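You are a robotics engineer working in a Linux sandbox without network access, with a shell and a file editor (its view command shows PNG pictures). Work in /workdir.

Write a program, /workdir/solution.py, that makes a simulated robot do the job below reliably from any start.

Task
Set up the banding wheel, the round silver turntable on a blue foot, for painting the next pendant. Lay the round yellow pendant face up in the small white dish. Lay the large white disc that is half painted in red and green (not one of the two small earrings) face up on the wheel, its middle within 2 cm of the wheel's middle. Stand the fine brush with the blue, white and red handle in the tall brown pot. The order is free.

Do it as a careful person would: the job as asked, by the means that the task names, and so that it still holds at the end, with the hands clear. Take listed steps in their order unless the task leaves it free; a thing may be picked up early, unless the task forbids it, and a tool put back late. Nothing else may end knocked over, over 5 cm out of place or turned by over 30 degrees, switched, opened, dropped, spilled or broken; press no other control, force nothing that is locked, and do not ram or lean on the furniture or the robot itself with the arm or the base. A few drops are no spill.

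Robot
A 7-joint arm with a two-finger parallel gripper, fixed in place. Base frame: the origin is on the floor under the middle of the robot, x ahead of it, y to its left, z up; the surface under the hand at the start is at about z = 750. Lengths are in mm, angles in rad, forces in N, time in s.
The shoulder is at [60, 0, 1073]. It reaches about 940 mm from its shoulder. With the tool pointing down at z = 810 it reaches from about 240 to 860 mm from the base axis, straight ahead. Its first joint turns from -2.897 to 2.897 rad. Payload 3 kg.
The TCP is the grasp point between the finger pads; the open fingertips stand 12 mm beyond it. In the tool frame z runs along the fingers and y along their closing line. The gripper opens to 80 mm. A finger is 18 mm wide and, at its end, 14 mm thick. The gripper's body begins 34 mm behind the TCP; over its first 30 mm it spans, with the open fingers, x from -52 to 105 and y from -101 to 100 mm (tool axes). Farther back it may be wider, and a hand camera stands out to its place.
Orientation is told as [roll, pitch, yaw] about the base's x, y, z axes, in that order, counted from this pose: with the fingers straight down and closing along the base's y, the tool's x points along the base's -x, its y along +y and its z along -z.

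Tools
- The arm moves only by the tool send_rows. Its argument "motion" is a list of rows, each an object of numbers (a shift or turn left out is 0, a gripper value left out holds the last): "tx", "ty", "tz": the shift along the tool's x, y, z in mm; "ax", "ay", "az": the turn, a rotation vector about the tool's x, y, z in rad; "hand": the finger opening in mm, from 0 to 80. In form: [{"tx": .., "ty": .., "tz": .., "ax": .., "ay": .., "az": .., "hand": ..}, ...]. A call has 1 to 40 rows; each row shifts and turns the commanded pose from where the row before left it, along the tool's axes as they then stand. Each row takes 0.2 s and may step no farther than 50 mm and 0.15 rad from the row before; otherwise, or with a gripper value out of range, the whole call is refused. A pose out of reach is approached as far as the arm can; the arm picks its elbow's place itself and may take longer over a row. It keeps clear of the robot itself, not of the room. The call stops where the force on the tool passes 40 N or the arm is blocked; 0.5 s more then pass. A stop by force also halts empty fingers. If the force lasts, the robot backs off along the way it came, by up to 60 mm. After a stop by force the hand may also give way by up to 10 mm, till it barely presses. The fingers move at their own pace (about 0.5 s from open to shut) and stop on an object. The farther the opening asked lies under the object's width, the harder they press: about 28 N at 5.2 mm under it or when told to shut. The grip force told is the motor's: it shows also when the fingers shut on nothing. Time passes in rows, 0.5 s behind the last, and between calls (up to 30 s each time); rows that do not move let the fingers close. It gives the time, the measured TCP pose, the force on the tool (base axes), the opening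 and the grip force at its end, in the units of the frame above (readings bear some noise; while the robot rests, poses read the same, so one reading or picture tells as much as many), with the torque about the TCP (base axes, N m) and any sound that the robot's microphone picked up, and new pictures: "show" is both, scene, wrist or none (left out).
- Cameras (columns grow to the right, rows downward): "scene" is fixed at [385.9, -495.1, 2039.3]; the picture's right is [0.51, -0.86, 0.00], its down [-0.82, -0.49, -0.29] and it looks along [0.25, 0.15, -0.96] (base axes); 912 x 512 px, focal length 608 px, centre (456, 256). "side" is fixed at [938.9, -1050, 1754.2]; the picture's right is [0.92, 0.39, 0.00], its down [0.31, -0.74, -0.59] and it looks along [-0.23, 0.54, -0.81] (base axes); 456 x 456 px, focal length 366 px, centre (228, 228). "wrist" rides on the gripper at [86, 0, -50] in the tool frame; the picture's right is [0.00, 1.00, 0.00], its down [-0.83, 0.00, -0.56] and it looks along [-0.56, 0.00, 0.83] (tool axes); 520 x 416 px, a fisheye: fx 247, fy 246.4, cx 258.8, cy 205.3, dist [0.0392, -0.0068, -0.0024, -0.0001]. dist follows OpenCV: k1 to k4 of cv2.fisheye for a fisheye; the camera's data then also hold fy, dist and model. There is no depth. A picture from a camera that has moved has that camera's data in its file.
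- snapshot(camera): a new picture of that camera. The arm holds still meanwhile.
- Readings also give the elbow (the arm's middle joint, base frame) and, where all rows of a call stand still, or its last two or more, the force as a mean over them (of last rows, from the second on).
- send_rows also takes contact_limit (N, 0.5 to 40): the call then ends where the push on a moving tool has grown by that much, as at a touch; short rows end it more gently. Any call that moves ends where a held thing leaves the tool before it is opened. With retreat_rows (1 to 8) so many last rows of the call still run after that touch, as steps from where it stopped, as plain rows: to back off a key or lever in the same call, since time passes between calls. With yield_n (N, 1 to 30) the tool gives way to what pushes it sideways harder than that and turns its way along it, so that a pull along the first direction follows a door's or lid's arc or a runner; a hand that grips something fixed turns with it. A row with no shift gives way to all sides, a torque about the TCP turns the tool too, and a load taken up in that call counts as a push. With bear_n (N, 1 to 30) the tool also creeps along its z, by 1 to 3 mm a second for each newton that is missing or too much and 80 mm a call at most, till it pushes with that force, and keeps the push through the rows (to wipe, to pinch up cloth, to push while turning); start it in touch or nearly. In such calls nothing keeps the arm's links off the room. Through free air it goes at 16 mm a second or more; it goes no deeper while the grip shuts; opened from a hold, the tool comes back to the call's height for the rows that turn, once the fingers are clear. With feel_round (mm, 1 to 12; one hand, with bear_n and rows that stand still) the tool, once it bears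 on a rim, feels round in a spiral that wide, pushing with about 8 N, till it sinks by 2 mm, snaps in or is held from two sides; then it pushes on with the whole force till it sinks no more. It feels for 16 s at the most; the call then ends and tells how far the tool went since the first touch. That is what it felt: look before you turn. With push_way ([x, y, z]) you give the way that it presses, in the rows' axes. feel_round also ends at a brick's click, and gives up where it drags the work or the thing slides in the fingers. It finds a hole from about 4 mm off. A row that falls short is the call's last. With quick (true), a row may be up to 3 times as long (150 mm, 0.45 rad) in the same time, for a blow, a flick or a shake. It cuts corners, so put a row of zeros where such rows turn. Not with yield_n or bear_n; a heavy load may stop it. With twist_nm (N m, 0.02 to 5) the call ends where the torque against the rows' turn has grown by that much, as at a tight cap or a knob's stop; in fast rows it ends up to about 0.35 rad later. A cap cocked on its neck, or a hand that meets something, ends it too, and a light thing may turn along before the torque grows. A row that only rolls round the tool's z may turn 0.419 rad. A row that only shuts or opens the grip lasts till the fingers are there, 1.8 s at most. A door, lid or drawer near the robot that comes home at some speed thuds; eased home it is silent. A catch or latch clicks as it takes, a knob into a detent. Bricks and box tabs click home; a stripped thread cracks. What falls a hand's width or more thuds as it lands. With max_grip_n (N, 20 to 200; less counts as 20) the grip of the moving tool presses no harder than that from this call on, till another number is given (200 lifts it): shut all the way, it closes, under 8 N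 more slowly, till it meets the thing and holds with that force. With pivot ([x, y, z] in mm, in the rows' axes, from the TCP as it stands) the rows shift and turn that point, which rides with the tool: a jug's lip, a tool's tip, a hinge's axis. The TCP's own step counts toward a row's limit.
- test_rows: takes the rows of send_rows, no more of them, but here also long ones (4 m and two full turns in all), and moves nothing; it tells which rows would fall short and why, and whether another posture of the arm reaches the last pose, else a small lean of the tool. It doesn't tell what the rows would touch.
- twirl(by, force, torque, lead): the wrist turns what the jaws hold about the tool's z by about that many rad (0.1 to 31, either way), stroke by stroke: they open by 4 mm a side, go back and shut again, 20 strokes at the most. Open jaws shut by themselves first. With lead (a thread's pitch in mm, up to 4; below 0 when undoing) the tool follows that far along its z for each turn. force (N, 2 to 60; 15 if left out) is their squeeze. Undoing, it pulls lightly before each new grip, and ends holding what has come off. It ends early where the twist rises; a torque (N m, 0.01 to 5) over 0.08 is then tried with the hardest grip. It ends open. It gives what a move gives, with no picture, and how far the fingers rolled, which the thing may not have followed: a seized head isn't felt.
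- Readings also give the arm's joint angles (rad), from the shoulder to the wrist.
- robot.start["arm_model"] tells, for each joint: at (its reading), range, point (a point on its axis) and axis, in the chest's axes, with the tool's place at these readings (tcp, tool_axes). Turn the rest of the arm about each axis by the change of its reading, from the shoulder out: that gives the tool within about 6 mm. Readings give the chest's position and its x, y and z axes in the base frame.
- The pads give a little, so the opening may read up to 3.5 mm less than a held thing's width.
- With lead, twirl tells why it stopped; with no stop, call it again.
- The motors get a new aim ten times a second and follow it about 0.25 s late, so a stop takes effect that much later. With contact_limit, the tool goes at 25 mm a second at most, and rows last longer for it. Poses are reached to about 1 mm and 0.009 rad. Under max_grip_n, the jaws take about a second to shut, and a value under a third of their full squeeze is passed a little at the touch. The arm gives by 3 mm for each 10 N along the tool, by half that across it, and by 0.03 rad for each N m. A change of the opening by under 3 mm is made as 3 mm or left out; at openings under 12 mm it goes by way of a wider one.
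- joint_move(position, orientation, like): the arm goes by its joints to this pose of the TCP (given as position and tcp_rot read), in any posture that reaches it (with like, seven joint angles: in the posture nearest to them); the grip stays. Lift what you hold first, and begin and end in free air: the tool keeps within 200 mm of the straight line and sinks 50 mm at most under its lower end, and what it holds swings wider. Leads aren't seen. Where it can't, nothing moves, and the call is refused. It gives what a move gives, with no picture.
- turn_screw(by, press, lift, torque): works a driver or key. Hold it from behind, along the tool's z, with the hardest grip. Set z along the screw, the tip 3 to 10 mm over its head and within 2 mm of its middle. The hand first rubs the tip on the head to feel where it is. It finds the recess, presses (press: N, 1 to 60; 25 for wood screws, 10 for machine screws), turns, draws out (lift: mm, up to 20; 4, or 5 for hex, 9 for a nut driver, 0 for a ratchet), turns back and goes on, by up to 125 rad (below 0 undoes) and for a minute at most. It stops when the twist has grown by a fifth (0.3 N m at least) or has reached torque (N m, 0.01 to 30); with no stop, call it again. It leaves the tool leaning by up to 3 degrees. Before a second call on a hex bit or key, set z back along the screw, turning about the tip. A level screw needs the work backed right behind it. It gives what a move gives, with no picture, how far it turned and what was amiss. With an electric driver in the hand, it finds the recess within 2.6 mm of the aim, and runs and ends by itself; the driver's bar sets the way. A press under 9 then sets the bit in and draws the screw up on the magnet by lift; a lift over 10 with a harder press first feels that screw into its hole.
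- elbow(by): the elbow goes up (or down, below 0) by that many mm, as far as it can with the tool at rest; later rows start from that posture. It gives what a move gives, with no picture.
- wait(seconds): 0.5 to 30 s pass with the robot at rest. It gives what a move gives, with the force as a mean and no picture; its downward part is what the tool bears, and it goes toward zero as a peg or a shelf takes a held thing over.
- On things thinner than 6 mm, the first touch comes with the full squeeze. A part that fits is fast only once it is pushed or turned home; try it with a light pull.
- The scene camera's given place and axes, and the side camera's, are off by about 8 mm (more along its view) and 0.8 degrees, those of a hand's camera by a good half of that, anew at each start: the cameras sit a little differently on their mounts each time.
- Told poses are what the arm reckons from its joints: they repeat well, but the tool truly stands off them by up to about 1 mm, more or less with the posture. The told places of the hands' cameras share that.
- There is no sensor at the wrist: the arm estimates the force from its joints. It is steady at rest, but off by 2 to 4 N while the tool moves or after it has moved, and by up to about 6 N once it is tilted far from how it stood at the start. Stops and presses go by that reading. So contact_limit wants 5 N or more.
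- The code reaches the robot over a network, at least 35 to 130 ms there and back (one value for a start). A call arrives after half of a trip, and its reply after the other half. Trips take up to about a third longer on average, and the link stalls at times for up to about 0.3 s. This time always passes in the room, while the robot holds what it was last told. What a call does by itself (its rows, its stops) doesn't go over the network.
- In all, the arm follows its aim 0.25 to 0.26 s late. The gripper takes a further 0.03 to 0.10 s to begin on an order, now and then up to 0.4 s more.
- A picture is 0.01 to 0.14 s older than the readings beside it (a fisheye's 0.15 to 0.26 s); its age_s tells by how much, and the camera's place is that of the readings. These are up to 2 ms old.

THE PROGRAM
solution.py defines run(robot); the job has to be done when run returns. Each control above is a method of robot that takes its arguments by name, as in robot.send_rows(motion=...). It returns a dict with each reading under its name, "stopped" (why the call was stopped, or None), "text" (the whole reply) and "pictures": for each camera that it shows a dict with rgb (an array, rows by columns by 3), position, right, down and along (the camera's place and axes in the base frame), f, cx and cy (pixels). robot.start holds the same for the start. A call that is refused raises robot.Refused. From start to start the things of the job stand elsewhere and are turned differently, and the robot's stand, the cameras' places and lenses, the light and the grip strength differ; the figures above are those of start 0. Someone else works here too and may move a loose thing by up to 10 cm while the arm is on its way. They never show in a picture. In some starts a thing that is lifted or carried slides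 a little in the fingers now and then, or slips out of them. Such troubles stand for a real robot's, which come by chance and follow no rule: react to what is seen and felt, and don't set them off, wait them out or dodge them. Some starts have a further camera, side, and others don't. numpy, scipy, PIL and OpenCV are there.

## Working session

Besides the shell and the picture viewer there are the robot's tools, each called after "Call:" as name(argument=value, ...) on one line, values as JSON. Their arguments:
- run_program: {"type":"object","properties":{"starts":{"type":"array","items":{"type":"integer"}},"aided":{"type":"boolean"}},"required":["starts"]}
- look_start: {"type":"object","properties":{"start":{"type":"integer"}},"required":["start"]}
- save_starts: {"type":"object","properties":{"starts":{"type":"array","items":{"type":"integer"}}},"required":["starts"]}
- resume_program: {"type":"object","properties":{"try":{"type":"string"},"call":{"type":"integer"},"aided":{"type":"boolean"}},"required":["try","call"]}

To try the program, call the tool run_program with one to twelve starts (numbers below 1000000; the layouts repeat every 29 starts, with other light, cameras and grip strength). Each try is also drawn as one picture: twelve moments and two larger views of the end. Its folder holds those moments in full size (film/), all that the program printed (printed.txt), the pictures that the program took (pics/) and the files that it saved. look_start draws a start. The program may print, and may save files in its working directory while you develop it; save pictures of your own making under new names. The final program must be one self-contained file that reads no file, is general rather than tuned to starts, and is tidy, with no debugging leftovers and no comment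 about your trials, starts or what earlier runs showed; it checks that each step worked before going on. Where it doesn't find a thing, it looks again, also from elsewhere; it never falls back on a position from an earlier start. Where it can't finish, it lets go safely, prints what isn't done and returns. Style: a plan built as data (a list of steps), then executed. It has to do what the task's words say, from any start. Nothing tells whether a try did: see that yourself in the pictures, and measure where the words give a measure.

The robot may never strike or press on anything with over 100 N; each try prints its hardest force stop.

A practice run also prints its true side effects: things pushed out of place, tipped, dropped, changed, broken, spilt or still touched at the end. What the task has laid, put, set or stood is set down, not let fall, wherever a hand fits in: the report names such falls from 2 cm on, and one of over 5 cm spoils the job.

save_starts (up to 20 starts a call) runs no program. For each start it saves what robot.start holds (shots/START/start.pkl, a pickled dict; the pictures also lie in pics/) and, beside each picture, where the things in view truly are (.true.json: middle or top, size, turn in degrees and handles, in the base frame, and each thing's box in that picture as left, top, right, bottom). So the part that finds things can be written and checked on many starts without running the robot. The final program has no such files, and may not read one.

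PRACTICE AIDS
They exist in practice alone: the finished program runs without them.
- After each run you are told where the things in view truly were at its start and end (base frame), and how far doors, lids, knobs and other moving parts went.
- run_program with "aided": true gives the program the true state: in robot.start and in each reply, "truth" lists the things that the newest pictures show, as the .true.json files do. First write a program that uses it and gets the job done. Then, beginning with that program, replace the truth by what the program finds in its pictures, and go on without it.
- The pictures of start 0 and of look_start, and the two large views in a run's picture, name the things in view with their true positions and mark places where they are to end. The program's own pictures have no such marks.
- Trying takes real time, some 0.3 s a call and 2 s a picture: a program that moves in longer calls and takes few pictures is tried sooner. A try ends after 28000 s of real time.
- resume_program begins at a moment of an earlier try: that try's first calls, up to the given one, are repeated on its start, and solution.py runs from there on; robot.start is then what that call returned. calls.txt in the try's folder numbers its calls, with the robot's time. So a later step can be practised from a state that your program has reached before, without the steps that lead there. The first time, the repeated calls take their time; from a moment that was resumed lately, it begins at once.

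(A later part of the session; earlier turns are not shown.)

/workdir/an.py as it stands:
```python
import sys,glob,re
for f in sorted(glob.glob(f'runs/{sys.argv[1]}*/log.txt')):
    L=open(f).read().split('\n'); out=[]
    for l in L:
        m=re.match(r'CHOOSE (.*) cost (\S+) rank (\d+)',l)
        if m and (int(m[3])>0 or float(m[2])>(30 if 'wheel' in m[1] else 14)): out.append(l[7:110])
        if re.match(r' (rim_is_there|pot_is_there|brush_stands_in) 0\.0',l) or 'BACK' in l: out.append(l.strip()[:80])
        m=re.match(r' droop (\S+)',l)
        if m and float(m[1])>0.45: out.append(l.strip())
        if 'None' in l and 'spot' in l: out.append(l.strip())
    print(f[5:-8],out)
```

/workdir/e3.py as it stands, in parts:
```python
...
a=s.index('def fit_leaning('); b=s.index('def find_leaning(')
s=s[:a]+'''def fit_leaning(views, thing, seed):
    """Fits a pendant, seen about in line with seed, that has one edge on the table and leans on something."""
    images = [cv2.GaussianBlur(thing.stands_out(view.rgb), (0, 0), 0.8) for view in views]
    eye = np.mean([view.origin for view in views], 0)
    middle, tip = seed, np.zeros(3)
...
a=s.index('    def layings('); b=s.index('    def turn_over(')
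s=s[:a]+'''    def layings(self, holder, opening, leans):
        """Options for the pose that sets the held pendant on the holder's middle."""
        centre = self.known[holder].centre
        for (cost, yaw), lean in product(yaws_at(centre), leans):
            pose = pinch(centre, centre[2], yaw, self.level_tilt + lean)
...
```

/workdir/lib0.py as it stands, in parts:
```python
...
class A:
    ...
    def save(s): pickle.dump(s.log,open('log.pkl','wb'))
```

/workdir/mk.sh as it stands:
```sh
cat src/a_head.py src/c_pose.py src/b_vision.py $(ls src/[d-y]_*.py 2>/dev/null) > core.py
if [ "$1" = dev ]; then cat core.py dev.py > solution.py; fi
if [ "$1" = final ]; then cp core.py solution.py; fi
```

Call:
run_program(starts=[1011,185,186,187,188,189,190,191,192,193,194,195], aided=true)

```text
start 1011: the program ran to its end; ended at 196 s after 87 calls; force stops 0; side effects: none; picture: runs/066_start1011/film.png
truly, at the start (base frame, mm): yellow pendant middle [310.0, 665.0, 805.0], turned -133.0 degrees; mixing dish middle [614.0, 428.0, 763.0], turned 49.0 degrees; half-painted pendant middle [585.0, 287.0, 751.0], turned 5.0 degrees; banding wheel top top [332.0, 629.0, 804.0], turned -45.0 degrees; fine paint brush middle [818.0, 153.0, 753.0], turned 162.0 degrees; brush pot middle [723.0, 320.0, 797.0], turned -128.0 degrees; bangle stand middle [1282.0, 235.0, 865.0], turned -45.0 degrees; banding wheel middle [332.0, 629.0, 798.0], turned to 0.0 degrees (shut 0.0, open 360.0); flat paint brush middle [438.0, 417.0, 754.0], turned -53.0 degrees; resin brush middle [462.0, 441.0, 753.0], turned -49.0 degrees; pencil middle [219.0, 601.0, 754.0], turned -41.0 degrees; square pendant blank middle [523.0, 608.0, 752.0], turned -39.0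 degrees; round pendant blank middle [481.0, 721.0, 751.0], turned -30.0 degrees
truly, at the end (base frame, mm): yellow pendant middle [615.0, 428.0, 755.0], turned -79.0 degrees; mixing dish middle [615.0, 428.0, 763.0], turned 49.0 degrees; half-painted pendant middle [333.0, 630.0, 805.0], turned 9.0 degrees; banding wheel top top [332.0, 629.0, 804.0], turned -43.0 degrees; fine paint brush middle [720.0, 343.0, 835.0], turned 108.0 degrees; brush pot middle [723.0, 320.0, 797.0], turned -128.0 degrees; bangle stand middle [1282.0, 235.0, 865.0], turned -45.0 degrees; banding wheel middle [332.0, 629.0, 798.0], turned to 1.7 degrees (shut 0.0, open 360.0); flat paint brush middle [438.0, 417.0, 754.0], turned -53.0 degrees; resin brush middle [462.0, 441.0, 753.0], turned -49.0 degrees; pencil middle [219.0, 601.0, 754.0], turned -41.0 degrees; square pendant blank middle [523.0, 608.0, 752.0], turned -39.0 degrees; round pendant blank middle [481.0, 721.0, 751.0], turned -30.0 degrees
truly, parts that move: banding wheel turns from 0 (shut) to 360 (open) degrees: 0 at the start, 0 to 1.7 on the way, 1.7 at the end

start 185: the program ran to its end; ended at 247 s after 109 calls; force stops 0; side effects: none; picture: runs/066_start185/film.png
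truly, at the start (base frame, mm): yellow pendant middle [614.0, 185.0, 805.0], turned -16.0 degrees; mixing dish middle [657.0, -236.0, 763.0], turned -20.0 degrees; half-painted pendant middle [511.0, -230.0, 751.0], turned -100.0 degrees; banding wheel top top [630.0, 210.0, 804.0], turned -90.0 degrees; fine paint brush middle [636.0, -470.0, 753.0], turned 117.0 degrees; brush pot middle [523.0, -346.0, 797.0], turned 81.0 degrees; bangle stand middle [1022.0, -740.0, 865.0], turned -90.0 degrees; flat paint brush middle [555.0, -15.0, 754.0], turned -98.0 degrees; resin brush middle [588.0, -15.0, 753.0], turned -94.0 degrees
truly, at the end (base frame, mm): yellow pendant middle [657.0, -236.0, 755.0], turned -13.0 degrees; mixing dish middle [657.0, -236.0, 763.0], turned -20.0 degrees; half-painted pendant middle [631.0, 210.0, 805.0], turned -87.0 degrees; banding wheel top top [630.0, 210.0, 804.0], turned -88.0 degrees; fine paint brush middle [534.0, -327.0, 835.0], turned 53.0 degrees; brush pot middle [523.0, -346.0, 797.0], turned 81.0 degrees; bangle stand middle [1022.0, -740.0, 865.0], turned -90.0 degrees; flat paint brush middle [555.0, -15.0, 754.0], turned -98.0 degrees; resin brush middle [588.0, -15.0, 753.0], turned -94.0 degrees
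truly, parts that move: banding wheel turns from 0 (shut) to 360 (open) degrees: -0 at the start, -0.2 to 2 on the way, 2 at the end

start 186: the program ran to its end; ended at 259 s after 115 calls; force stops 0; side effects: none; picture: runs/066_start186/film.png
truly, at the start (base frame, mm): yellow pendant middle [364.0, 689.0, 805.0], turned 143.0 degrees; mixing dish middle [567.0, 519.0, 763.0], turned 53.0 degrees; half-painted pendant middle [730.0, 416.0, 751.0], turned -171.0 degrees; banding wheel top top [368.0, 665.0, 804.0], turned -45.0 degrees; fine paint brush middle [853.0, 188.0, 753.0], turned 162.0 degrees; brush pot middle [596.0, 350.0, 797.0], turned 83.0 degrees; bangle stand middle [1317.0, 270.0, 865.0], turned -45.0 degrees
truly, at the end (base frame, mm): yellow pendant middle [567.0, 519.0, 755.0], turned 139.0 degrees; mixing dish middle [567.0, 519.0, 763.0], turned 53.0 degrees; half-painted pendant middle [367.0, 664.0, 805.0], turned -160.0 degrees; banding wheel top top [368.0, 665.0, 804.0], turned -47.0 degrees; fine paint brush middle [588.0, 371.0, 835.0], turned 116.0 degrees; brush pot middle [596.0, 350.0, 797.0], turned 83.0 degrees; bangle stand middle [1317.0, 270.0, 865.0], turned -45.0 degrees
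truly, parts that move: banding wheel turns from 0 (shut) to 360 (open) degrees: 0 at the start, -1.9 to 0.5 on the way, -1.9 at the end
Again (lay the half-painted disc on the wheel): the half-painted disc does not show where it was
Again (lay the half-painted disc on the wheel): the half-painted disc left the fingers
Again (lay the half-painted disc on the wheel): the half-painted disc left the fingers

start 187: the program ran to its end; ended at 224 s after 100 calls; force stops 0; side effects: none; picture: runs/066_start187/film.png
truly, at the start (base frame, mm): yellow pendant middle [266.0, 655.0, 805.0], turned -10.0 degrees; mixing dish middle [486.0, 530.0, 763.0], turned 143.0 degrees; half-painted pendant middle [649.0, 146.0, 751.0], turned -43.0 degrees; banding wheel top top [297.0, 665.0, 804.0], turned -45.0 degrees; fine paint brush middle [782.0, 188.0, 753.0], turned 162.0 degrees; brush pot middle [632.0, 443.0, 797.0], turned -132.0 degrees; bangle stand middle [1309.0, 257.0, 865.0], turned -61.0 degrees; flat paint brush middle [403.0, 453.0, 754.0], turned -53.0 degrees; resin brush middle [426.0, 476.0, 753.0], turned -49.0 degrees; banding wheel middle [297.0, 665.0, 798.0], turned to -0.0 degrees (shut 0.0, open 360.0)
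truly, at the end (base frame, mm): yellow pendant middle [486.0, 530.0, 755.0], turned -14.0 degrees; mixing dish middle [486.0, 530.0, 763.0], turned 143.0 degrees; half-painted pendant middle [296.0, 663.0, 805.0], turned -42.0 degrees; banding wheel top top [297.0, 665.0, 804.0], turned -47.0 degrees; fine paint brush middle [619.0, 461.0, 834.0], turned 124.0 degrees; brush pot middle [632.0, 443.0, 797.0], turned -132.0 degrees; bangle stand middle [1309.0, 257.0, 865.0], turned -61.0 degrees; flat paint brush middle [403.0, 453.0, 754.0], turned -53.0 degrees; resin brush middle [426.0, 476.0, 753.0], turned -49.0 degrees; banding wheel middle [297.0, 665.0, 798.0], turned to -2.5 degrees (shut 0.0, open 360.0)
truly, parts that move: banding wheel turns from 0 (shut) to 360 (open) degrees: -0 at the start, -2.5 to 1.4 on the way, -2.5 at the end
Again (lay the yellow pendant in the dish): the yellow pendant does not show where it was

start 188: the program ran to its end; ended at 217 s after 101 calls; force stops 0; side effects: none; picture: runs/066_start188/film.png
truly, at the start (base frame, mm): yellow pendant middle [345.0, 612.0, 805.0], turned 37.0 degrees; mixing dish middle [633.0, 438.0, 763.0], turned -6.0 degrees; half-painted pendant middle [779.0, 58.0, 751.0], turned 43.0 degrees; banding wheel top top [332.0, 629.0, 804.0], turned -45.0 degrees; fine paint brush middle [817.0, 153.0, 753.0], turned 162.0 degrees; brush pot middle [575.0, 317.0, 797.0], turned -33.0 degrees; bangle stand middle [1282.0, 236.0, 865.0], turned -45.0 degrees; flat paint brush middle [438.0, 417.0, 754.0], turned -53.0 degrees; resin brush middle [462.0, 441.0, 753.0], turned -49.0 degrees
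truly, at the end (base frame, mm): yellow pendant middle [633.0, 438.0, 755.0], turned 20.0 degrees; mixing dish middle [633.0, 438.0, 763.0], turned -6.0 degrees; half-painted pendant middle [332.0, 630.0, 805.0], turned 46.0 degrees; banding wheel top top [332.0, 630.0, 804.0], turned -42.0 degrees; fine paint brush middle [564.0, 336.0, 834.0], turned 122.0 degrees; brush pot middle [575.0, 317.0, 797.0], turned -33.0 degrees; bangle stand middle [1282.0, 236.0, 865.0], turned -45.0 degrees; flat paint brush middle [438.0, 417.0, 754.0], turned -53.0 degrees; resin brush middle [462.0, 441.0, 753.0], turned -49.0 degrees
truly, parts that move: banding wheel turns from 0 (shut) to 360 (open) degrees: -0 at the start, -0 to 2.6 on the way, 2.6 at the end

start 189: the program ran to its end; ended at 499 s after 227 calls; force stops 0; side effects: none; picture: runs/066_start189/film.png
truly, at the start (base frame, mm): yellow pendant middle [416.0, 615.0, 805.0], turned 76.0 degrees; mixing dish middle [612.0, 486.0, 763.0], turned -164.0 degrees; half-painted pendant middle [619.0, 256.0, 751.0], turned -74.0 degrees; banding wheel top top [403.0, 629.0, 804.0], turned -45.0 degrees; fine paint brush middle [888.0, 153.0, 753.0], turned 162.0 degrees; brush pot middle [751.0, 233.0, 797.0], turned -36.0 degrees; bangle stand middle [1410.0, 231.0, 865.0], turned -74.0 degrees
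truly, at the end (base frame, mm): yellow pendant middle [612.0, 486.0, 755.0], turned 87.0 degrees; mixing dish middle [612.0, 486.0, 763.0], turned -164.0 degrees; half-painted pendant middle [401.0, 632.0, 805.0], turned -82.0 degrees; banding wheel top top [403.0, 632.0, 804.0], turned -49.0 degrees; fine paint brush middle [748.0, 255.0, 835.0], turned 105.0 degrees; brush pot middle [751.0, 233.0, 797.0], turned -36.0 degrees; bangle stand middle [1410.0, 231.0, 865.0], turned -74.0 degrees
truly, parts that move: banding wheel turns from 0 (shut) to 360 (open) degrees: -0 at the start, -4.5 to 1.2 on the way, -3.9 at the end
Again (lay the yellow pendant in the dish): the yellow pendant does not show where it was
Again (lay the yellow pendant in the dish): the yellow pendant left the fingers
Again (lay the half-painted disc on the wheel): the half-painted disc left the fingers
Again (lay the half-painted disc on the wheel): the half-painted disc left the fingers
Again (stand the fine brush in the pot): the fine brush does not show where it was
Again (stand the fine brush in the pot): the fine brush left the fingers
Again (stand the fine brush in the pot): the fine brush does not show where it was

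start 190: the program ran to its end; ended at 288 s after 135 calls; force stops 1, the hardest at 40 N; side effects: none; picture: runs/066_start190/film.png
truly, at the start (base frame, mm): yellow pendant middle [684.0, 243.0, 805.0], turned 136.0 degrees; mixing dish middle [706.0, 14.0, 763.0], turned -2.0 degrees; half-painted pendant middle [573.0, -451.0, 751.0], turned -21.0 degrees; banding wheel top top [680.0, 210.0, 804.0], turned -90.0 degrees; fine paint brush middle [686.0, -470.0, 753.0], turned 117.0 degrees; brush pot middle [572.0, -260.0, 797.0], turned -56.0 degrees; bangle stand middle [1118.0, -786.0, 865.0], turned 82.0 degrees; pencil middle [580.0, 270.0, 754.0], turned -86.0 degrees; banding wheel middle [680.0, 210.0, 798.0], turned to 0.0 degrees (shut 0.0, open 360.0); banding wheel base middle [680.0, 210.0, 768.0], turned -90.0 degrees; flat paint brush middle [605.0, -15.0, 754.0], turned -98.0 degrees
truly, at the end (base frame, mm): yellow pendant middle [707.0, 14.0, 755.0], turned 150.0 degrees; mixing dish middle [707.0, 14.0, 763.0], turned -2.0 degrees; half-painted pendant middle [679.0, 211.0, 805.0], turned -9.0 degrees; banding wheel top top [680.0, 210.0, 804.0], turned -90.0 degrees; fine paint brush middle [561.0, -279.0, 835.0], turned -121.0 degrees; brush pot middle [572.0, -260.0, 797.0], turned -56.0 degrees; bangle stand middle [1118.0, -786.0, 865.0], turned 82.0 degrees; pencil middle [580.0, 270.0, 754.0], turned -86.0 degrees; banding wheel middle [680.0, 210.0, 798.0], turned to 0.1 degrees (shut 0.0, open 360.0); banding wheel base middle [680.0, 210.0, 768.0], turned -90.0 degrees; flat paint brush middle [605.0, -15.0, 754.0], turned -98.0 degrees
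truly, parts that move: banding wheel turns from 0 (shut) to 360 (open) degrees: 0 at the start, -0.6 to 0.3 on the way, 0.1 at the end
Again (lay the half-painted disc on the wheel): the half-painted disc does not show where it was
Again (lay the half-painted disc on the wheel): the half-painted disc left the fingers
Again (lay the half-painted disc on the wheel): the half-painted disc left the fingers

start 191: the program ran to its end; ended at 211 s after 90 calls; force stops 0; side effects: none; picture: runs/066_start191/film.png
truly, at the start (base frame, mm): yellow pendant middle [331.0, 595.0, 805.0], turned -62.0 degrees; mixing dish middle [575.0, 432.0, 763.0], turned 140.0 degrees; half-painted pendant middle [899.0, 237.0, 751.0], turned 40.0 degrees; banding wheel top top [367.0, 594.0, 804.0], turned -45.0 degrees; fine paint brush middle [853.0, 118.0, 753.0], turned 162.0 degrees; brush pot middle [619.0, 287.0, 797.0], turned -160.0 degrees; bangle stand middle [1317.0, 200.0, 865.0], turned -45.0 degrees; flat paint brush middle [474.0, 382.0, 754.0], turned -53.0 degrees; resin brush middle [497.0, 405.0, 753.0], turned -49.0 degrees
truly, at the end (base frame, mm): yellow pendant middle [575.0, 432.0, 755.0], turned -78.0 degrees; mixing dish middle [575.0, 432.0, 763.0], turned 140.0 degrees; half-painted pendant middle [368.0, 595.0, 805.0], turned 27.0 degrees; banding wheel top top [368.0, 594.0, 804.0], turned -39.0 degrees; fine paint brush middle [667.0, 313.0, 835.0], turned 111.0 degrees; brush pot middle [676.0, 293.0, 797.0], turned -160.0 degrees; bangle stand middle [1317.0, 200.0, 865.0], turned -45.0 degrees; flat paint brush middle [474.0, 382.0, 754.0], turned -53.0 degrees; resin brush middle [497.0, 405.0, 753.0],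 turned -49.0 degrees
truly, parts that move: banding wheel turns from 0 (shut) to 360 (open) degrees: -0 at the start, -0 to 6.1 on the way, 5.8 at the end

start 192: the program ran to its end; ended at 278 s after 131 calls; force stops 0; side effects: none; picture: runs/066_start192/film.png
truly, at the start (base frame, mm): yellow pendant middle [367.0, 632.0, 805.0], turned -117.0 degrees; mixing dish middle [690.0, 453.0, 763.0], turned -143.0 degrees; half-painted pendant middle [623.0, 274.0, 751.0], turned 6.0 degrees; banding wheel top top [403.0, 629.0, 804.0], turned -45.0 degrees; fine paint brush middle [888.0, 153.0, 753.0], turned 162.0 degrees; brush pot middle [753.0, 315.0, 797.0], turned -30.0 degrees; bangle stand middle [1352.0, 236.0, 865.0], turned -45.0 degrees; flat paint brush middle [509.0, 417.0, 754.0], turned -53.0 degrees; resin brush middle [532.0, 441.0, 753.0], turned -49.0 degrees; banding wheel middle [403.0, 629.0, 798.0], turned to -0.0 degrees (shut 0.0, open 360.0)
truly, at the end (base frame, mm): yellow pendant middle [690.0, 453.0, 755.0], turned -115.0 degrees; mixing dish middle [690.0, 453.0, 763.0], turned -143.0 degrees; half-painted pendant middle [402.0, 628.0, 805.0], turned 9.0 degrees; banding wheel top top [403.0, 630.0, 804.0], turned -60.0 degrees; fine paint brush middle [748.0, 337.0, 835.0], turned 110.0 degrees; brush pot middle [753.0, 315.0, 797.0], turned -30.0 degrees; bangle stand middle [1352.0, 236.0, 865.0], turned -45.0 degrees; flat paint brush middle [509.0, 417.0, 754.0], turned -53.0 degrees; resin brush middle [532.0, 441.0, 753.0], turned -49.0 degrees; banding wheel middle [403.0, 630.0, 798.0], turned to -14.6 degrees (shut 0.0, open 360.0)
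truly, parts that move: banding wheel turns from 0 (shut) to 360 (open) degrees: -0 at the start, -14.6 to -0 on the way, -14.6 at the end
Again (lay the yellow pendant in the dish): the yellow pendant left the fingers

start 193: the program ran to its end; ended at 272 s after 121 calls; force stops 0; side effects: none; picture: runs/066_start193/film.png
truly, at the start (base frame, mm): yellow pendant middle [383.0, 561.0, 805.0], turned -89.0 degrees; mixing dish middle [490.0, 511.0, 763.0], turned -137.0 degrees; half-painted pendant middle [643.0, 394.0, 751.0], turned -30.0 degrees; banding wheel top top [368.0, 594.0, 804.0], turned -45.0 degrees; fine paint brush middle [853.0, 117.0, 753.0], turned 162.0 degrees; brush pot middle [671.0, 156.0, 797.0], turned 38.0 degrees; bangle stand middle [1317.0, 200.0, 865.0], turned -45.0 degrees; flat paint brush middle [474.0, 382.0, 754.0], turned -53.0 degrees; resin brush middle [497.0, 405.0, 753.0], turned -49.0 degrees
truly, at the end (base frame, mm): yellow pendant middle [490.0, 511.0, 755.0], turned 30.0 degrees; mixing dish middle [490.0, 511.0, 763.0], turned -136.0 degrees; half-painted pendant middle [367.0, 594.0, 805.0], turned -29.0 degrees; banding wheel top top [368.0, 594.0, 804.0], turned -47.0 degrees; fine paint brush middle [672.0, 179.0, 835.0], turned 95.0 degrees; brush pot middle [671.0, 156.0, 797.0], turned 38.0 degrees; bangle stand middle [1317.0, 200.0, 865.0], turned -45.0 degrees; flat paint brush middle [474.0, 382.0, 754.0], turned -53.0 degrees; resin brush middle [497.0, 405.0, 753.0], turned -49.0 degrees
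truly, parts that move: banding wheel turns from 0 (shut) to 360 (open) degrees: -0 at the start, -2.2 to 0.3 on the way, -2.2 at the end
Again (stand the fine brush in the pot): the fine brush does not show where it was

start 194: the program ran to its end; ended at 306 s after 135 calls; force stops 0; side effects: none; picture: runs/066_start194/film.png
truly, at the start (base frame, mm): yellow pendant middle [322.0, 592.0, 805.0], turned 119.0 degrees; mixing dish middle [627.0, 416.0, 763.0], turned 117.0 degrees; half-painted pendant middle [675.0, 243.0, 751.0], turned 32.0 degrees; banding wheel top top [332.0, 629.0, 804.0], turned -45.0 degrees; fine paint brush middle [818.0, 153.0, 753.0], turned 162.0 degrees; brush pot middle [744.0, 338.0, 797.0], turned -174.0 degrees; bangle stand middle [1326.0, 250.0, 865.0], turned -48.0 degrees; pencil middle [219.0, 601.0, 754.0], turned -41.0 degrees; banding wheel middle [332.0, 629.0, 798.0], turned to -0.0 degrees (shut 0.0, open 360.0); banding wheel base middle [332.0, 629.0, 768.0], turned -45.0 degrees; flat paint brush middle [438.0, 417.0, 754.0], turned -53.0 degrees
truly, at the end (base frame, mm): yellow pendant middle [632.0, 418.0, 755.0], turned 84.0 degrees; mixing dish middle [631.0, 418.0, 763.0], turned 117.0 degrees; half-painted pendant middle [333.0, 633.0, 805.0], turned 32.0 degrees; banding wheel top top [333.0, 630.0, 804.0], turned -41.0 degrees; fine paint brush middle [735.0, 359.0, 835.0], turned 103.0 degrees; brush pot middle [744.0, 338.0, 797.0], turned -174.0 degrees; bangle stand middle [1326.0, 250.0, 865.0], turned -48.0 degrees; pencil middle [219.0, 601.0, 754.0], turned -41.0 degrees; banding wheel middle [333.0, 630.0, 798.0], turned to 4.0 degrees (shut 0.0, open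 360.0); banding wheel base middle [333.0, 630.0, 768.0], turned -45.0 degrees; flat paint brush middle [438.0, 417.0, 754.0], turned -53.0 degrees
truly, parts that move: banding wheel turns from 0 (shut) to 360 (open) degrees: -0 at the start, -0 to 4.5 on the way, 4 at the end
Again (lay the yellow pendant in the dish): the yellow pendant left the fingers
Again (stand the fine brush in the pot): the fine brush left the fingers

start 195: the program ran to its end; ended at 297 s after 135 calls; force stops 0; side effects: none; picture: runs/066_start195/film.png
truly, at the start (base frame, mm): yellow pendant middle [359.0, 650.0, 805.0], turned 171.0 degrees; mixing dish middle [667.0, 407.0, 763.0], turned -28.0 degrees; half-painted pendant middle [634.0, 180.0, 751.0], turned -158.0 degrees; banding wheel top top [332.0, 629.0, 804.0], turned -45.0 degrees; fine paint brush middle [818.0, 153.0, 753.0], turned 162.0 degrees; brush pot middle [738.0, 322.0, 797.0], turned -128.0 degrees; bangle stand middle [1326.0, 243.0, 865.0], turned -38.0 degrees; flat paint brush middle [438.0, 417.0, 754.0], turned -53.0 degrees; resin brush middle [462.0, 441.0, 753.0], turned -49.0 degrees; banding wheel middle [332.0, 629.0, 798.0], turned to 0.0 degrees (shut 0.0, open 360.0); banding wheel base middle [332.0, 629.0, 768.0], turned -45.0 degrees; pencil middle [219.0, 601.0, 754.0], turned -41.0 degrees; square pendant blank middle [523.0, 608.0, 752.0], turned -39.0 degrees
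truly, at the end (base frame, mm): yellow pendant middle [667.0, 407.0, 755.0], turned 3.0 degrees; mixing dish middle [667.0, 407.0, 763.0], turned -28.0 degrees; half-painted pendant middle [332.0, 629.0, 805.0], turned -155.0 degrees; banding wheel top top [332.0, 629.0, 804.0], turned -48.0 degrees; fine paint brush middle [734.0, 345.0, 835.0], turned 109.0 degrees; brush pot middle [738.0, 322.0, 797.0], turned -128.0 degrees; bangle stand middle [1326.0, 243.0, 865.0], turned -38.0 degrees; flat paint brush middle [438.0, 417.0, 754.0], turned -53.0 degrees; resin brush middle [462.0, 441.0, 753.0], turned -49.0 degrees; banding wheel middle [332.0, 629.0, 798.0], turned to -2.7 degrees (shut 0.0, open 360.0); banding wheel base middle [332.0, 629.0, 768.0], turned -45.0 degrees; pencil middle [219.0, 601.0, 754.0], turned -41.0 degrees; square pendant blank middle [523.0, 608.0, 752.0], turned -39.0 degrees
truly, parts that move: banding wheel turns from 0 (shut) to 360 (open) degrees: 0 at the start, -2.7 to 0.6 on the way, -2.7 at the end
Again (lay the half-painted disc on the wheel): the half-painted disc left the fingers
Again (lay the half-painted disc on the wheel): the half-painted disc left the fingers
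```

```bash
cd /workdir && grep -B4 -A2 "passed its" runs/066_start190/log.txt | cut -c1-190; grep -h "rim_is_there\|pot_is_there\|brush_stands_in" runs/066_*/log.txt | sort | uniq -c; python3 an.py 066 | cut -c1-260; sh mk.sh final && python3 -c "import solution" && cmp core.py solution.py && cp solution.py final_v2.py && rm -rf src_v4 && cp -r src src_v4; awk 'length>120{print FILENAME": "FNR}' solution.py
```

```text
  t 137.2 11  [ 469.7 -135.   876.9] [17.  0.] w 80.0 0.0 F [0.8, 0.3, 0.6]   q3 -0.314
  t 140.9 16 guard [ 469.7 -135.4  796.9] [17.  0.] w 80.0 0.1 F [1.9, -0.7, -0.8]   q3 -0.213
LOOK 21
 spot half-painted disc (array([ 470.7, -135.2,  753. ]), 0.99, '', '')
  t 145.1 15 guard [ 469.7 -135.8  762.6] [17.  0.] w 80.0 0.2 F [1.2, -0.1, -0.4] stopped in row 14: the force on the tool passed its limit at  q3 -0.154
  t 146.8 3  [ 469.8 -135.7  762.5] [17.  0.] w 64.7 21.6 F [1.3, -0.2, -0.1]   q3 -0.154
CHOOSE the banding wheel cost 0.3 rank 0 [679. 210. 816.] [-17.   0.] stretch 568 
      6  brush_stands_in 0.0
     48  brush_stands_in 1.0
     24  pot_is_there 1.0
     46  rim_is_there 1.0
066_start1011 []
066_start185 ['the brush cost 14.3 rank 0 [ 643. -486.  762.] [-23.   0.] stretch 679 (14.180625, -17, 0.0, False)']
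066_start186 []
066_start187 []
066_start188 ['spot fine brush None', 'spot fine brush None']
066_start189 ['spot fine brush None', 'spot fine brush None', 'spot fine brush None', 'the brush cost 37.1 rank 0 [829. 173. 762.] [149.   0.] stretch 708 (16.480625, 63, 0.0, True)', 'spot fine brush None', 'the brush cost 52.4 rank 0 [828. 173. 762.] [149.  
066_start190 ['droop 1.49', 'droop 1.49']
066_start191 ['the half-painted disc cost 44.1 rank 0 [899. 236. 765.] [189.  31.] stretch 712 ']
066_start192 ['the yellow pendant cost 16.7 rank 0 [463. 561. 783.] [69.  0.] stretch 608 ']
066_start193 ['the brush cost 16.5 rank 0 [793. 138. 762.] [151.   0.] stretch 666 (16.480625, 63, 0.0, True)', 'spot fine brush None', 'the brush cost 23.5 rank 0 [865. 115. 764.] [-26. -11.] stretch 701 (15.250625, -9, -0.2, False)']
066_start194 ['brush_stands_in 0.0', 'brush_stands_in 0.0', 'brush_stands_in 0.0']
066_start195 ['spot fine brush None', 'spot fine brush None']
```

Call:
run_program(starts=[2001,2002,2003,2004,2005,2006,2007,2008,2009,2010,2011,2012])

```text
start 2001: the program ran to its end; ended at 368 s after 157 calls; force stops 0; side effects: none; picture: runs/067_start2001/film.png
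truly, at the start (base frame, mm): yellow pendant middle [655.0, 236.0, 805.0], turned 12.0 degrees; mixing dish middle [701.0, -107.0, 763.0], turned 32.0 degrees; half-painted pendant middle [532.0, -430.0, 751.0], turned 31.0 degrees; banding wheel top top [630.0, 210.0, 804.0], turned -90.0 degrees; fine paint brush middle [636.0, -470.0, 753.0], turned 117.0 degrees; brush pot middle [608.0, -334.0, 797.0], turned 69.0 degrees; bangle stand middle [1022.0, -740.0, 865.0], turned -90.0 degrees; flat paint brush middle [555.0, -15.0, 754.0], turned -98.0 degrees; resin brush middle [588.0, -15.0, 753.0], turned -94.0 degrees; banding wheel middle [630.0, 210.0, 798.0], turned to 0.0 degrees (shut 0.0, open 360.0)
truly, at the end (base frame, mm): yellow pendant middle [701.0, -107.0, 755.0], turned -4.0 degrees; mixing dish middle [701.0, -107.0, 763.0], turned 32.0 degrees; half-painted pendant middle [629.0, 211.0, 805.0], turned 34.0 degrees; banding wheel top top [630.0, 210.0, 804.0], turned -93.0 degrees; fine paint brush middle [695.0, -335.0, 834.0], turned 51.0 degrees; brush pot middle [683.0, -353.0, 797.0], turned 73.0 degrees; bangle stand middle [1022.0, -740.0, 865.0], turned -90.0 degrees; flat paint brush middle [555.0, -15.0, 754.0], turned -98.0 degrees; resin brush middle [588.0, -15.0, 753.0], turned -94.0 degrees; banding wheel middle [630.0, 210.0, 798.0], turned to -3.0 degrees (shut 0.0, open 360.0)
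truly, parts that move: banding wheel turns from 0 (shut) to 360 (open) degrees: 0 at the start, -3 to 0 on the way, -3 at the end
Again (stand the fine brush in the pot): the fine brush left the fingers

start 2002: the program ran to its end; ended at 233 s after 100 calls; force stops 0; side effects: none; picture: runs/067_start2002/film.png
truly, at the start (base frame, mm): yellow pendant middle [402.0, 654.0, 805.0], turned -116.0 degrees; mixing dish middle [608.0, 471.0, 763.0], turned -30.0 degrees; half-painted pendant middle [722.0, 361.0, 751.0], turned 96.0 degrees; banding wheel top top [403.0, 629.0, 804.0], turned -45.0 degrees; fine paint brush middle [888.0, 153.0, 753.0], turned 162.0 degrees; brush pot middle [603.0, 271.0, 797.0], turned 102.0 degrees; bangle stand middle [1352.0, 235.0, 865.0], turned -45.0 degrees
truly, at the end (base frame, mm): yellow pendant middle [609.0, 474.0, 755.0], turned -131.0 degrees; mixing dish middle [609.0, 473.0, 763.0], turned -31.0 degrees; half-painted pendant middle [402.0, 629.0, 805.0], turned 103.0 degrees; banding wheel top top [403.0, 629.0, 804.0], turned -46.0 degrees; fine paint brush middle [599.0, 293.0, 835.0], turned 110.0 degrees; brush pot middle [603.0, 271.0, 797.0], turned 101.0 degrees; bangle stand middle [1352.0, 235.0, 865.0], turned -45.0 degrees
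truly, parts that move: banding wheel turns from 0 (shut) to 360 (open) degrees: 0 at the start, -1.3 to 0.2 on the way, -1.3 at the end
Again (lay the half-painted disc on the wheel): the half-painted disc does not show where it was

start 2003: the program ran to its end; ended at 204 s after 90 calls; force stops 0; side effects: none; picture: runs/067_start2003/film.png
truly, at the start (base frame, mm): yellow pendant middle [296.0, 694.0, 805.0], turned 73.0 degrees; mixing dish middle [573.0, 481.0, 763.0], turned -29.0 degrees; half-painted pendant middle [646.0, 161.0, 751.0], turned 151.0 degrees; banding wheel top top [297.0, 665.0, 804.0], turned -45.0 degrees; fine paint brush middle [782.0, 188.0, 753.0], turned 162.0 degrees; brush pot middle [617.0, 318.0, 797.0], turned 6.0 degrees; bangle stand middle [1275.0, 248.0, 865.0], turned 143.0 degrees; banding wheel middle [297.0, 665.0, 798.0], turned to 0.0 degrees (shut 0.0, open 360.0); pencil middle [184.0, 636.0, 754.0], turned -41.0 degrees; flat paint brush middle [403.0, 453.0, 754.0], turned -53.0 degrees; banding wheel base middle [297.0, 665.0, 768.0], turned -45.0 degrees; resin brush middle [426.0, 476.0, 753.0], turned -49.0 degrees
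truly, at the end (base frame, mm): yellow pendant middle [573.0, 481.0, 755.0], turned 53.0 degrees; mixing dish middle [573.0, 481.0, 763.0], turned -29.0 degrees; half-painted pendant middle [296.0, 664.0, 805.0], turned 154.0 degrees; banding wheel top top [297.0, 665.0, 804.0], turned -45.0 degrees; fine paint brush middle [609.0, 338.0, 835.0], turned 115.0 degrees; brush pot middle [617.0, 318.0, 797.0], turned 6.0 degrees; bangle stand middle [1275.0, 248.0, 865.0], turned 143.0 degrees; banding wheel middle [297.0, 665.0, 798.0], turned to -0.2 degrees (shut 0.0, open 360.0); pencil middle [184.0, 636.0, 754.0], turned -41.0 degrees; flat paint brush middle [403.0, 453.0, 754.0], turned -53.0 degrees; banding wheel base middle [297.0, 665.0, 768.0], turned -45.0 degrees; resin brush middle [426.0, 476.0, 753.0], turned -49.0 degrees
truly, parts that move: banding wheel turns from 0 (shut) to 360 (open) degrees: 0 at the start, -0.2 to 1.2 on the way, -0.2 at the end

start 2004: the program ran to its end; ended at 296 s after 124 calls; force stops 0; side effects: none; picture: runs/067_start2004/film.png
truly, at the start (base frame, mm): yellow pendant middle [317.0, 588.0, 805.0], turned 42.0 degrees; mixing dish middle [660.0, 390.0, 763.0], turned 2.0 degrees; half-painted pendant middle [780.0, 50.0, 751.0], turned 123.0 degrees; banding wheel top top [332.0, 629.0, 804.0], turned -45.0 degrees; fine paint brush middle [818.0, 153.0, 753.0], turned 162.0 degrees; brush pot middle [639.0, 194.0, 797.0], turned -80.0 degrees; bangle stand middle [1282.0, 235.0, 865.0], turned -45.0 degrees
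truly, at the end (base frame, mm): yellow pendant middle [663.0, 395.0, 755.0], turned 37.0 degrees; mixing dish middle [663.0, 395.0, 763.0], turned 2.0 degrees; half-painted pendant middle [331.0, 630.0, 805.0], turned 125.0 degrees; banding wheel top top [332.0, 629.0, 804.0], turned -44.0 degrees; fine paint brush middle [636.0, 217.0, 835.0], turned 102.0 degrees; brush pot middle [639.0, 194.0, 797.0], turned -80.0 degrees; bangle stand middle [1282.0, 235.0, 865.0], turned -45.0 degrees
truly, parts that move: banding wheel turns from 0 (shut) to 360 (open) degrees: -0 at the start, -0 to 4.2 on the way, 0.7 at the end
Again (stand the fine brush in the pot): the fine brush does not show where it was

start 2005: the program ran to its end; ended at 223 s after 103 calls; force stops 0; side effects: none; picture: runs/067_start2005/film.png
truly, at the start (base frame, mm): yellow pendant middle [346.0, 643.0, 805.0], turned -101.0 degrees; mixing dish middle [597.0, 482.0, 763.0], turned -175.0 degrees; half-painted pendant middle [764.0, 72.0, 751.0], turned -129.0 degrees; banding wheel top top [332.0, 629.0, 804.0], turned -45.0 degrees; fine paint brush middle [818.0, 153.0, 753.0], turned 162.0 degrees; brush pot middle [580.0, 296.0, 797.0], turned -64.0 degrees; bangle stand middle [1322.0, 239.0, 865.0], turned -44.0 degrees; flat paint brush middle [438.0, 417.0, 754.0], turned -53.0 degrees; resin brush middle [462.0, 441.0, 753.0], turned -49.0 degrees; banding wheel middle [332.0, 629.0, 798.0], turned to 0.0 degrees (shut 0.0, open 360.0); banding wheel base middle [332.0, 629.0, 768.0], turned -45.0 degrees
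truly, at the end (base frame, mm): yellow pendant middle [597.0, 482.0, 755.0], turned -106.0 degrees; mixing dish middle [597.0, 482.0, 763.0], turned -175.0 degrees; half-painted pendant middle [331.0, 630.0, 805.0], turned -126.0 degrees; banding wheel top top [332.0, 629.0, 804.0], turned -41.0 degrees; fine paint brush middle [568.0, 314.0, 834.0], turned 119.0 degrees; brush pot middle [580.0, 296.0, 797.0], turned -64.0 degrees; bangle stand middle [1322.0, 239.0, 865.0], turned -44.0 degrees; flat paint brush middle [438.0, 417.0, 754.0], turned -53.0 degrees; resin brush middle [462.0, 441.0, 753.0], turned -49.0 degrees; banding wheel middle [332.0, 629.0, 798.0], turned to 3.6 degrees (shut 0.0, open 360.0); banding wheel base middle [332.0, 629.0, 768.0], turned -45.0 degrees
truly, parts that move: banding wheel turns from 0 (shut) to 360 (open) degrees: 0 at the start, 0 to 3.6 on the way, 3.6 at the end
Again (stand the fine brush in the pot): the fine brush does not show where it was

start 2006: the program ran to its end; ended at 323 s after 141 calls; force stops 0; side effects: none; picture: runs/067_start2006/film.png
truly, at the start (base frame, mm): yellow pendant middle [288.0, 646.0, 805.0], turned 128.0 degrees; mixing dish middle [574.0, 506.0, 763.0], turned 3.0 degrees; half-painted pendant middle [503.0, 339.0, 751.0], turned -4.0 degrees; banding wheel top top [297.0, 665.0, 804.0], turned -45.0 degrees; fine paint brush middle [782.0, 188.0, 753.0], turned 162.0 degrees; brush pot middle [692.0, 307.0, 797.0], turned 105.0 degrees; bangle stand middle [1283.0, 282.0, 865.0], turned 122.0 degrees
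truly, at the end (base frame, mm): yellow pendant middle [574.0, 507.0, 755.0], turned 128.0 degrees; mixing dish middle [574.0, 506.0, 763.0], turned 3.0 degrees; half-painted pendant middle [297.0, 665.0, 805.0], turned -5.0 degrees; banding wheel top top [297.0, 665.0, 804.0], turned -44.0 degrees; fine paint brush middle [687.0, 329.0, 835.0], turned 108.0 degrees; brush pot middle [692.0, 307.0, 797.0], turned 105.0 degrees; bangle stand middle [1283.0, 282.0, 865.0], turned 122.0 degrees
truly, parts that move: banding wheel turns from 0 (shut) to 360 (open) degrees: -0 at the start, -0 to 1.1 on the way, 1.1 at the end
Again (stand the fine brush in the pot): the fine brush does not show where it was
Again (stand the fine brush in the pot): the fine brush does not show where it was

start 2007: the program ran to its end; ended at 209 s after 99 calls; force stops 0; side effects: none; picture: runs/067_start2007/film.png
truly, at the start (base frame, mm): yellow pendant middle [610.0, 281.0, 805.0], turned 47.0 degrees; mixing dish middle [698.0, -102.0, 763.0], turned -96.0 degrees; half-painted pendant middle [528.0, -262.0, 751.0], turned -144.0 degrees; banding wheel top top [630.0, 260.0, 804.0], turned -90.0 degrees; fine paint brush middle [636.0, -420.0, 753.0], turned 117.0 degrees; brush pot middle [566.0, -148.0, 797.0], turned -44.0 degrees; bangle stand middle [1022.0, -690.0, 865.0], turned -90.0 degrees; flat paint brush middle [555.0, 35.0, 754.0], turned -98.0 degrees; resin brush middle [588.0, 35.0, 753.0], turned -94.0 degrees; banding wheel middle [630.0, 260.0, 798.0], turned to -0.0 degrees (shut 0.0, open 360.0); banding wheel base middle [630.0, 260.0, 768.0], turned -90.0 degrees; pencil middle [530.0, 320.0, 754.0], turned -86.0 degrees
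truly, at the end (base frame, mm): yellow pendant middle [699.0, -99.0, 755.0], turned 11.0 degrees; mixing dish middle [699.0, -99.0, 763.0], turned -96.0 degrees; half-painted pendant middle [631.0, 260.0, 805.0], turned -142.0 degrees; banding wheel top top [630.0, 260.0, 804.0], turned -92.0 degrees; fine paint brush middle [577.0, -129.0, 835.0], turned 67.0 degrees; brush pot middle [566.0, -148.0, 797.0], turned -44.0 degrees; bangle stand middle [1022.0, -690.0, 865.0], turned -90.0 degrees; flat paint brush middle [555.0, 35.0, 754.0], turned -98.0 degrees; resin brush middle [588.0, 35.0, 753.0], turned -94.0 degrees; banding wheel middle [630.0, 260.0, 798.0], turned to -2.2 degrees (shut 0.0, open 360.0); banding wheel base middle [630.0, 260.0, 768.0], turned -90.0 degrees; pencil middle [530.0, 320.0, 754.0], turned -86.0 degrees
truly, parts that move: banding wheel turns from 0 (shut) to 360 (open) degrees: -0 at the start, -2.9 to 0.1 on the way, -2.2 at the end
Again (lay the yellow pendant in the dish): the yellow pendant does not show where it was

start 2008: the program ran to its end; ended at 211 s after 89 calls; force stops 1, the hardest at 40 N; side effects: none; picture: runs/067_start2008/film.png
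truly, at the start (base frame, mm): yellow pendant middle [300.0, 699.0, 805.0], turned 56.0 degrees; mixing dish middle [628.0, 417.0, 763.0], turned -84.0 degrees; half-painted pendant middle [551.0, 275.0, 751.0], turned -116.0 degrees; banding wheel top top [297.0, 665.0, 804.0], turned -45.0 degrees; fine paint brush middle [782.0, 188.0, 753.0], turned 162.0 degrees; brush pot middle [732.0, 326.0, 797.0], turned -67.0 degrees; bangle stand middle [1246.0, 271.0, 865.0], turned -45.0 degrees; flat paint brush middle [403.0, 453.0, 754.0], turned -53.0 degrees; resin brush middle [426.0, 476.0, 753.0], turned -49.0 degrees; banding wheel middle [297.0, 665.0, 798.0], turned to 0.0 degrees (shut 0.0, open 360.0); banding wheel base middle [297.0, 665.0, 768.0], turned -45.0 degrees
truly, at the end (base frame, mm): yellow pendant middle [629.0, 417.0, 755.0], turned 66.0 degrees; mixing dish middle [629.0, 417.0, 763.0], turned -84.0 degrees; half-painted pendant middle [297.0, 664.0, 805.0], turned -118.0 degrees; banding wheel top top [297.0, 665.0, 804.0], turned -42.0 degrees; fine paint brush middle [811.0, 330.0, 834.0], turned -26.0 degrees; brush pot middle [793.0, 341.0, 797.0], turned -74.0 degrees; bangle stand middle [1246.0, 271.0, 865.0], turned -45.0 degrees; flat paint brush middle [403.0, 453.0, 754.0], turned -53.0 degrees; resin brush middle [426.0, 476.0, 753.0], turned -49.0 degrees; banding wheel middle [297.0, 665.0, 798.0], turned to 3.1 degrees (shut 0.0, open 360.0); banding wheel base middle [297.0, 665.0, 768.0], turned -45.0 degrees
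truly, parts that move: banding wheel turns from 0 (shut) to 360 (open) degrees: 0 at the start, 0 to 3.1 on the way, 3.1 at the end

start 2009: the program ran to its end; ended at 223 s after 101 calls; force stops 0; side effects: none; picture: runs/067_start2009/film.png
truly, at the start (base frame, mm): yellow pendant middle [608.0, 197.0, 805.0], turned -75.0 degrees; mixing dish middle [668.0, 0.0, 763.0], turned -170.0 degrees; half-painted pendant middle [527.0, -446.0, 751.0], turned -135.0 degrees; banding wheel top top [630.0, 210.0, 804.0], turned -90.0 degrees; fine paint brush middle [636.0, -470.0, 753.0], turned 117.0 degrees; brush pot middle [693.0, -125.0, 797.0], turned 105.0 degrees; bangle stand middle [1048.0, -777.0, 865.0], turned -75.0 degrees; banding wheel middle [630.0, 210.0, 798.0], turned to -0.0 degrees (shut 0.0, open 360.0); pencil middle [530.0, 270.0, 754.0], turned -86.0 degrees; banding wheel base middle [630.0, 210.0, 768.0], turned -90.0 degrees; sanding block middle [770.0, 330.0, 765.0], turned -6.0 degrees; flat paint brush middle [555.0, -15.0, 754.0], turned -98.0 degrees
truly, at the end (base frame, mm): yellow pendant middle [673.0, -2.0, 755.0], turned -135.0 degrees; mixing dish middle [673.0, -2.0, 763.0], turned -170.0 degrees; half-painted pendant middle [629.0, 211.0, 805.0], turned -121.0 degrees; banding wheel top top [630.0, 210.0, 804.0], turned -89.0 degrees; fine paint brush middle [696.0, -102.0, 835.0], turned 73.0 degrees; brush pot middle [693.0, -125.0, 797.0], turned 105.0 degrees; bangle stand middle [1048.0, -777.0, 865.0], turned -75.0 degrees; banding wheel middle [630.0, 210.0, 798.0], turned to 1.3 degrees (shut 0.0, open 360.0); pencil middle [530.0, 270.0, 754.0], turned -86.0 degrees; banding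 wheel base middle [630.0, 210.0, 768.0], turned -90.0 degrees; sanding block middle [770.0, 330.0, 765.0], turned -6.0 degrees; flat paint brush middle [555.0, -15.0, 754.0], turned -98.0 degrees
truly, parts that move: banding wheel turns from 0 (shut) to 360 (open) degrees: -0 at the start, -0.3 to 3.1 on the way, 1.3 at the end
Again (lay the half-painted disc on the wheel): the half-painted disc does not show where it was

start 2010: the program ran to its end; ended at 234 s after 106 calls; force stops 0; side effects: none; picture: runs/067_start2010/film.png
truly, at the start (base frame, mm): yellow pendant middle [617.0, 122.0, 805.0], turned 79.0 degrees; mixing dish middle [524.0, -228.0, 763.0], turned 59.0 degrees; half-painted pendant middle [564.0, -367.0, 751.0], turned -27.0 degrees; banding wheel top top [630.0, 160.0, 804.0], turned -90.0 degrees; fine paint brush middle [636.0, -520.0, 753.0], turned 117.0 degrees; brush pot middle [693.0, -266.0, 797.0], turned -47.0 degrees; bangle stand middle [1085.0, -847.0, 865.0], turned 91.0 degrees
truly, at the end (base frame, mm): yellow pendant middle [524.0, -228.0, 755.0], turned 81.0 degrees; mixing dish middle [524.0, -228.0, 763.0], turned 60.0 degrees; half-painted pendant middle [630.0, 160.0, 805.0], turned -25.0 degrees; banding wheel top top [630.0, 160.0, 804.0], turned -91.0 degrees; fine paint brush middle [707.0, -248.0, 835.0], turned 62.0 degrees; brush pot middle [693.0, -266.0, 797.0], turned -47.0 degrees; bangle stand middle [1085.0, -847.0, 865.0], turned 91.0 degrees
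truly, parts that move: banding wheel turns from 0 (shut) to 360 (open) degrees: -0 at the start, -3.1 to -0 on the way, -0.6 at the end
Again (lay the half-painted disc on the wheel): the half-painted disc left the fingers

start 2011: the program ran to its end; ended at 200 s after 90 calls; force stops 0; side effects: none; picture: runs/067_start2011/film.png
truly, at the start (base frame, mm): yellow pendant middle [311.0, 668.0, 805.0], turned -126.0 degrees; mixing dish middle [583.0, 468.0, 763.0], turned 71.0 degrees; half-painted pendant middle [735.0, 80.0, 751.0], turned -153.0 degrees; banding wheel top top [332.0, 629.0, 804.0], turned -45.0 degrees; fine paint brush middle [818.0, 153.0, 753.0], turned 162.0 degrees; brush pot middle [607.0, 262.0, 797.0], turned -159.0 degrees; bangle stand middle [1341.0, 222.0, 865.0], turned -51.0 degrees; flat paint brush middle [438.0, 417.0, 754.0], turned -53.0 degrees; resin brush middle [462.0, 441.0, 753.0], turned -49.0 degrees
truly, at the end (base frame, mm): yellow pendant middle [583.0, 468.0, 755.0], turned -133.0 degrees; mixing dish middle [583.0, 468.0, 763.0], turned 72.0 degrees; half-painted pendant middle [334.0, 630.0, 805.0], turned -155.0 degrees; banding wheel top top [332.0, 629.0, 804.0], turned -55.0 degrees; fine paint brush middle [598.0, 282.0, 835.0], turned 112.0 degrees; brush pot middle [607.0, 262.0, 797.0], turned -159.0 degrees; bangle stand middle [1341.0, 222.0, 865.0], turned -51.0 degrees; flat paint brush middle [438.0, 417.0, 754.0], turned -53.0 degrees; resin brush middle [462.0, 441.0, 753.0], turned -49.0 degrees
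truly, parts that move: banding wheel turns from 0 (shut) to 360 (open) degrees: 0 at the start, -9.8 to 0 on the way, -9.8 at the end

start 2012: the program ran to its end; ended at 372 s after 159 calls; force stops 1, the hardest at 40 N; side effects: none; picture: runs/067_start2012/film.png
truly, at the start (base frame, mm): yellow pendant middle [614.0, 185.0, 805.0], turned -16.0 degrees; mixing dish middle [657.0, -236.0, 763.0], turned -20.0 degrees; half-painted pendant middle [511.0, -230.0, 751.0], turned -100.0 degrees; banding wheel top top [630.0, 210.0, 804.0], turned -90.0 degrees; fine paint brush middle [636.0, -470.0, 753.0], turned 117.0 degrees; brush pot middle [523.0, -346.0, 797.0], turned 81.0 degrees; bangle stand middle [1022.0, -740.0, 865.0], turned -90.0 degrees; green paint jar middle [668.0, -420.0, 768.0], turned -98.0 degrees
truly, at the end (base frame, mm): yellow pendant middle [657.0, -237.0, 755.0], turned -8.0 degrees; mixing dish middle [656.0, -237.0, 763.0], turned -20.0 degrees; half-painted pendant middle [630.0, 210.0, 805.0], turned -89.0 degrees; banding wheel top top [630.0, 210.0, 804.0], turned -91.0 degrees; fine paint brush middle [535.0, -327.0, 835.0], turned 50.0 degrees; brush pot middle [523.0, -346.0, 797.0], turned 81.0 degrees; bangle stand middle [1022.0, -740.0, 865.0], turned -90.0 degrees
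truly, parts that move: banding wheel turns from 0 (shut) to 360 (open) degrees: -0 at the start, -1 to 0.8 on the way, -1 at the end
Again (lay the yellow pendant in the dish): the yellow pendant left the fingers
Again (lay the half-painted disc on the wheel): the half-painted disc left the fingers
Again (stand the fine brush in the pot): the fine brush does not show where it was
```

```bash
cd /workdir && cat > t57.py <<'E'
import glob,sys
from PIL import Image,ImageDraw
runs=sorted(glob.glob(f'runs/{sys.argv[1]}_start*'))
W,H=195,170
im=Image.new('RGB',(W*9,H*((len(runs)+2)//3)))
for i,r in enumerate(runs):
    fs=sorted(glob.glob(r+'/pics/*_wrist.png'))[-4:-1]
    for k,f in enumerate(fs):
        t=Image.open(f).crop((130,50,390,277)).resize((W,H)); ImageDraw.Draw(t).text((3,3),r[-4:],fill=(255,255,0))
        im.paste(t,(((i%3)*3+k)*W,(i//3)*H))
im.save('v/a.png')
E
python3 t57.py 067
```

```text
(no output)
```

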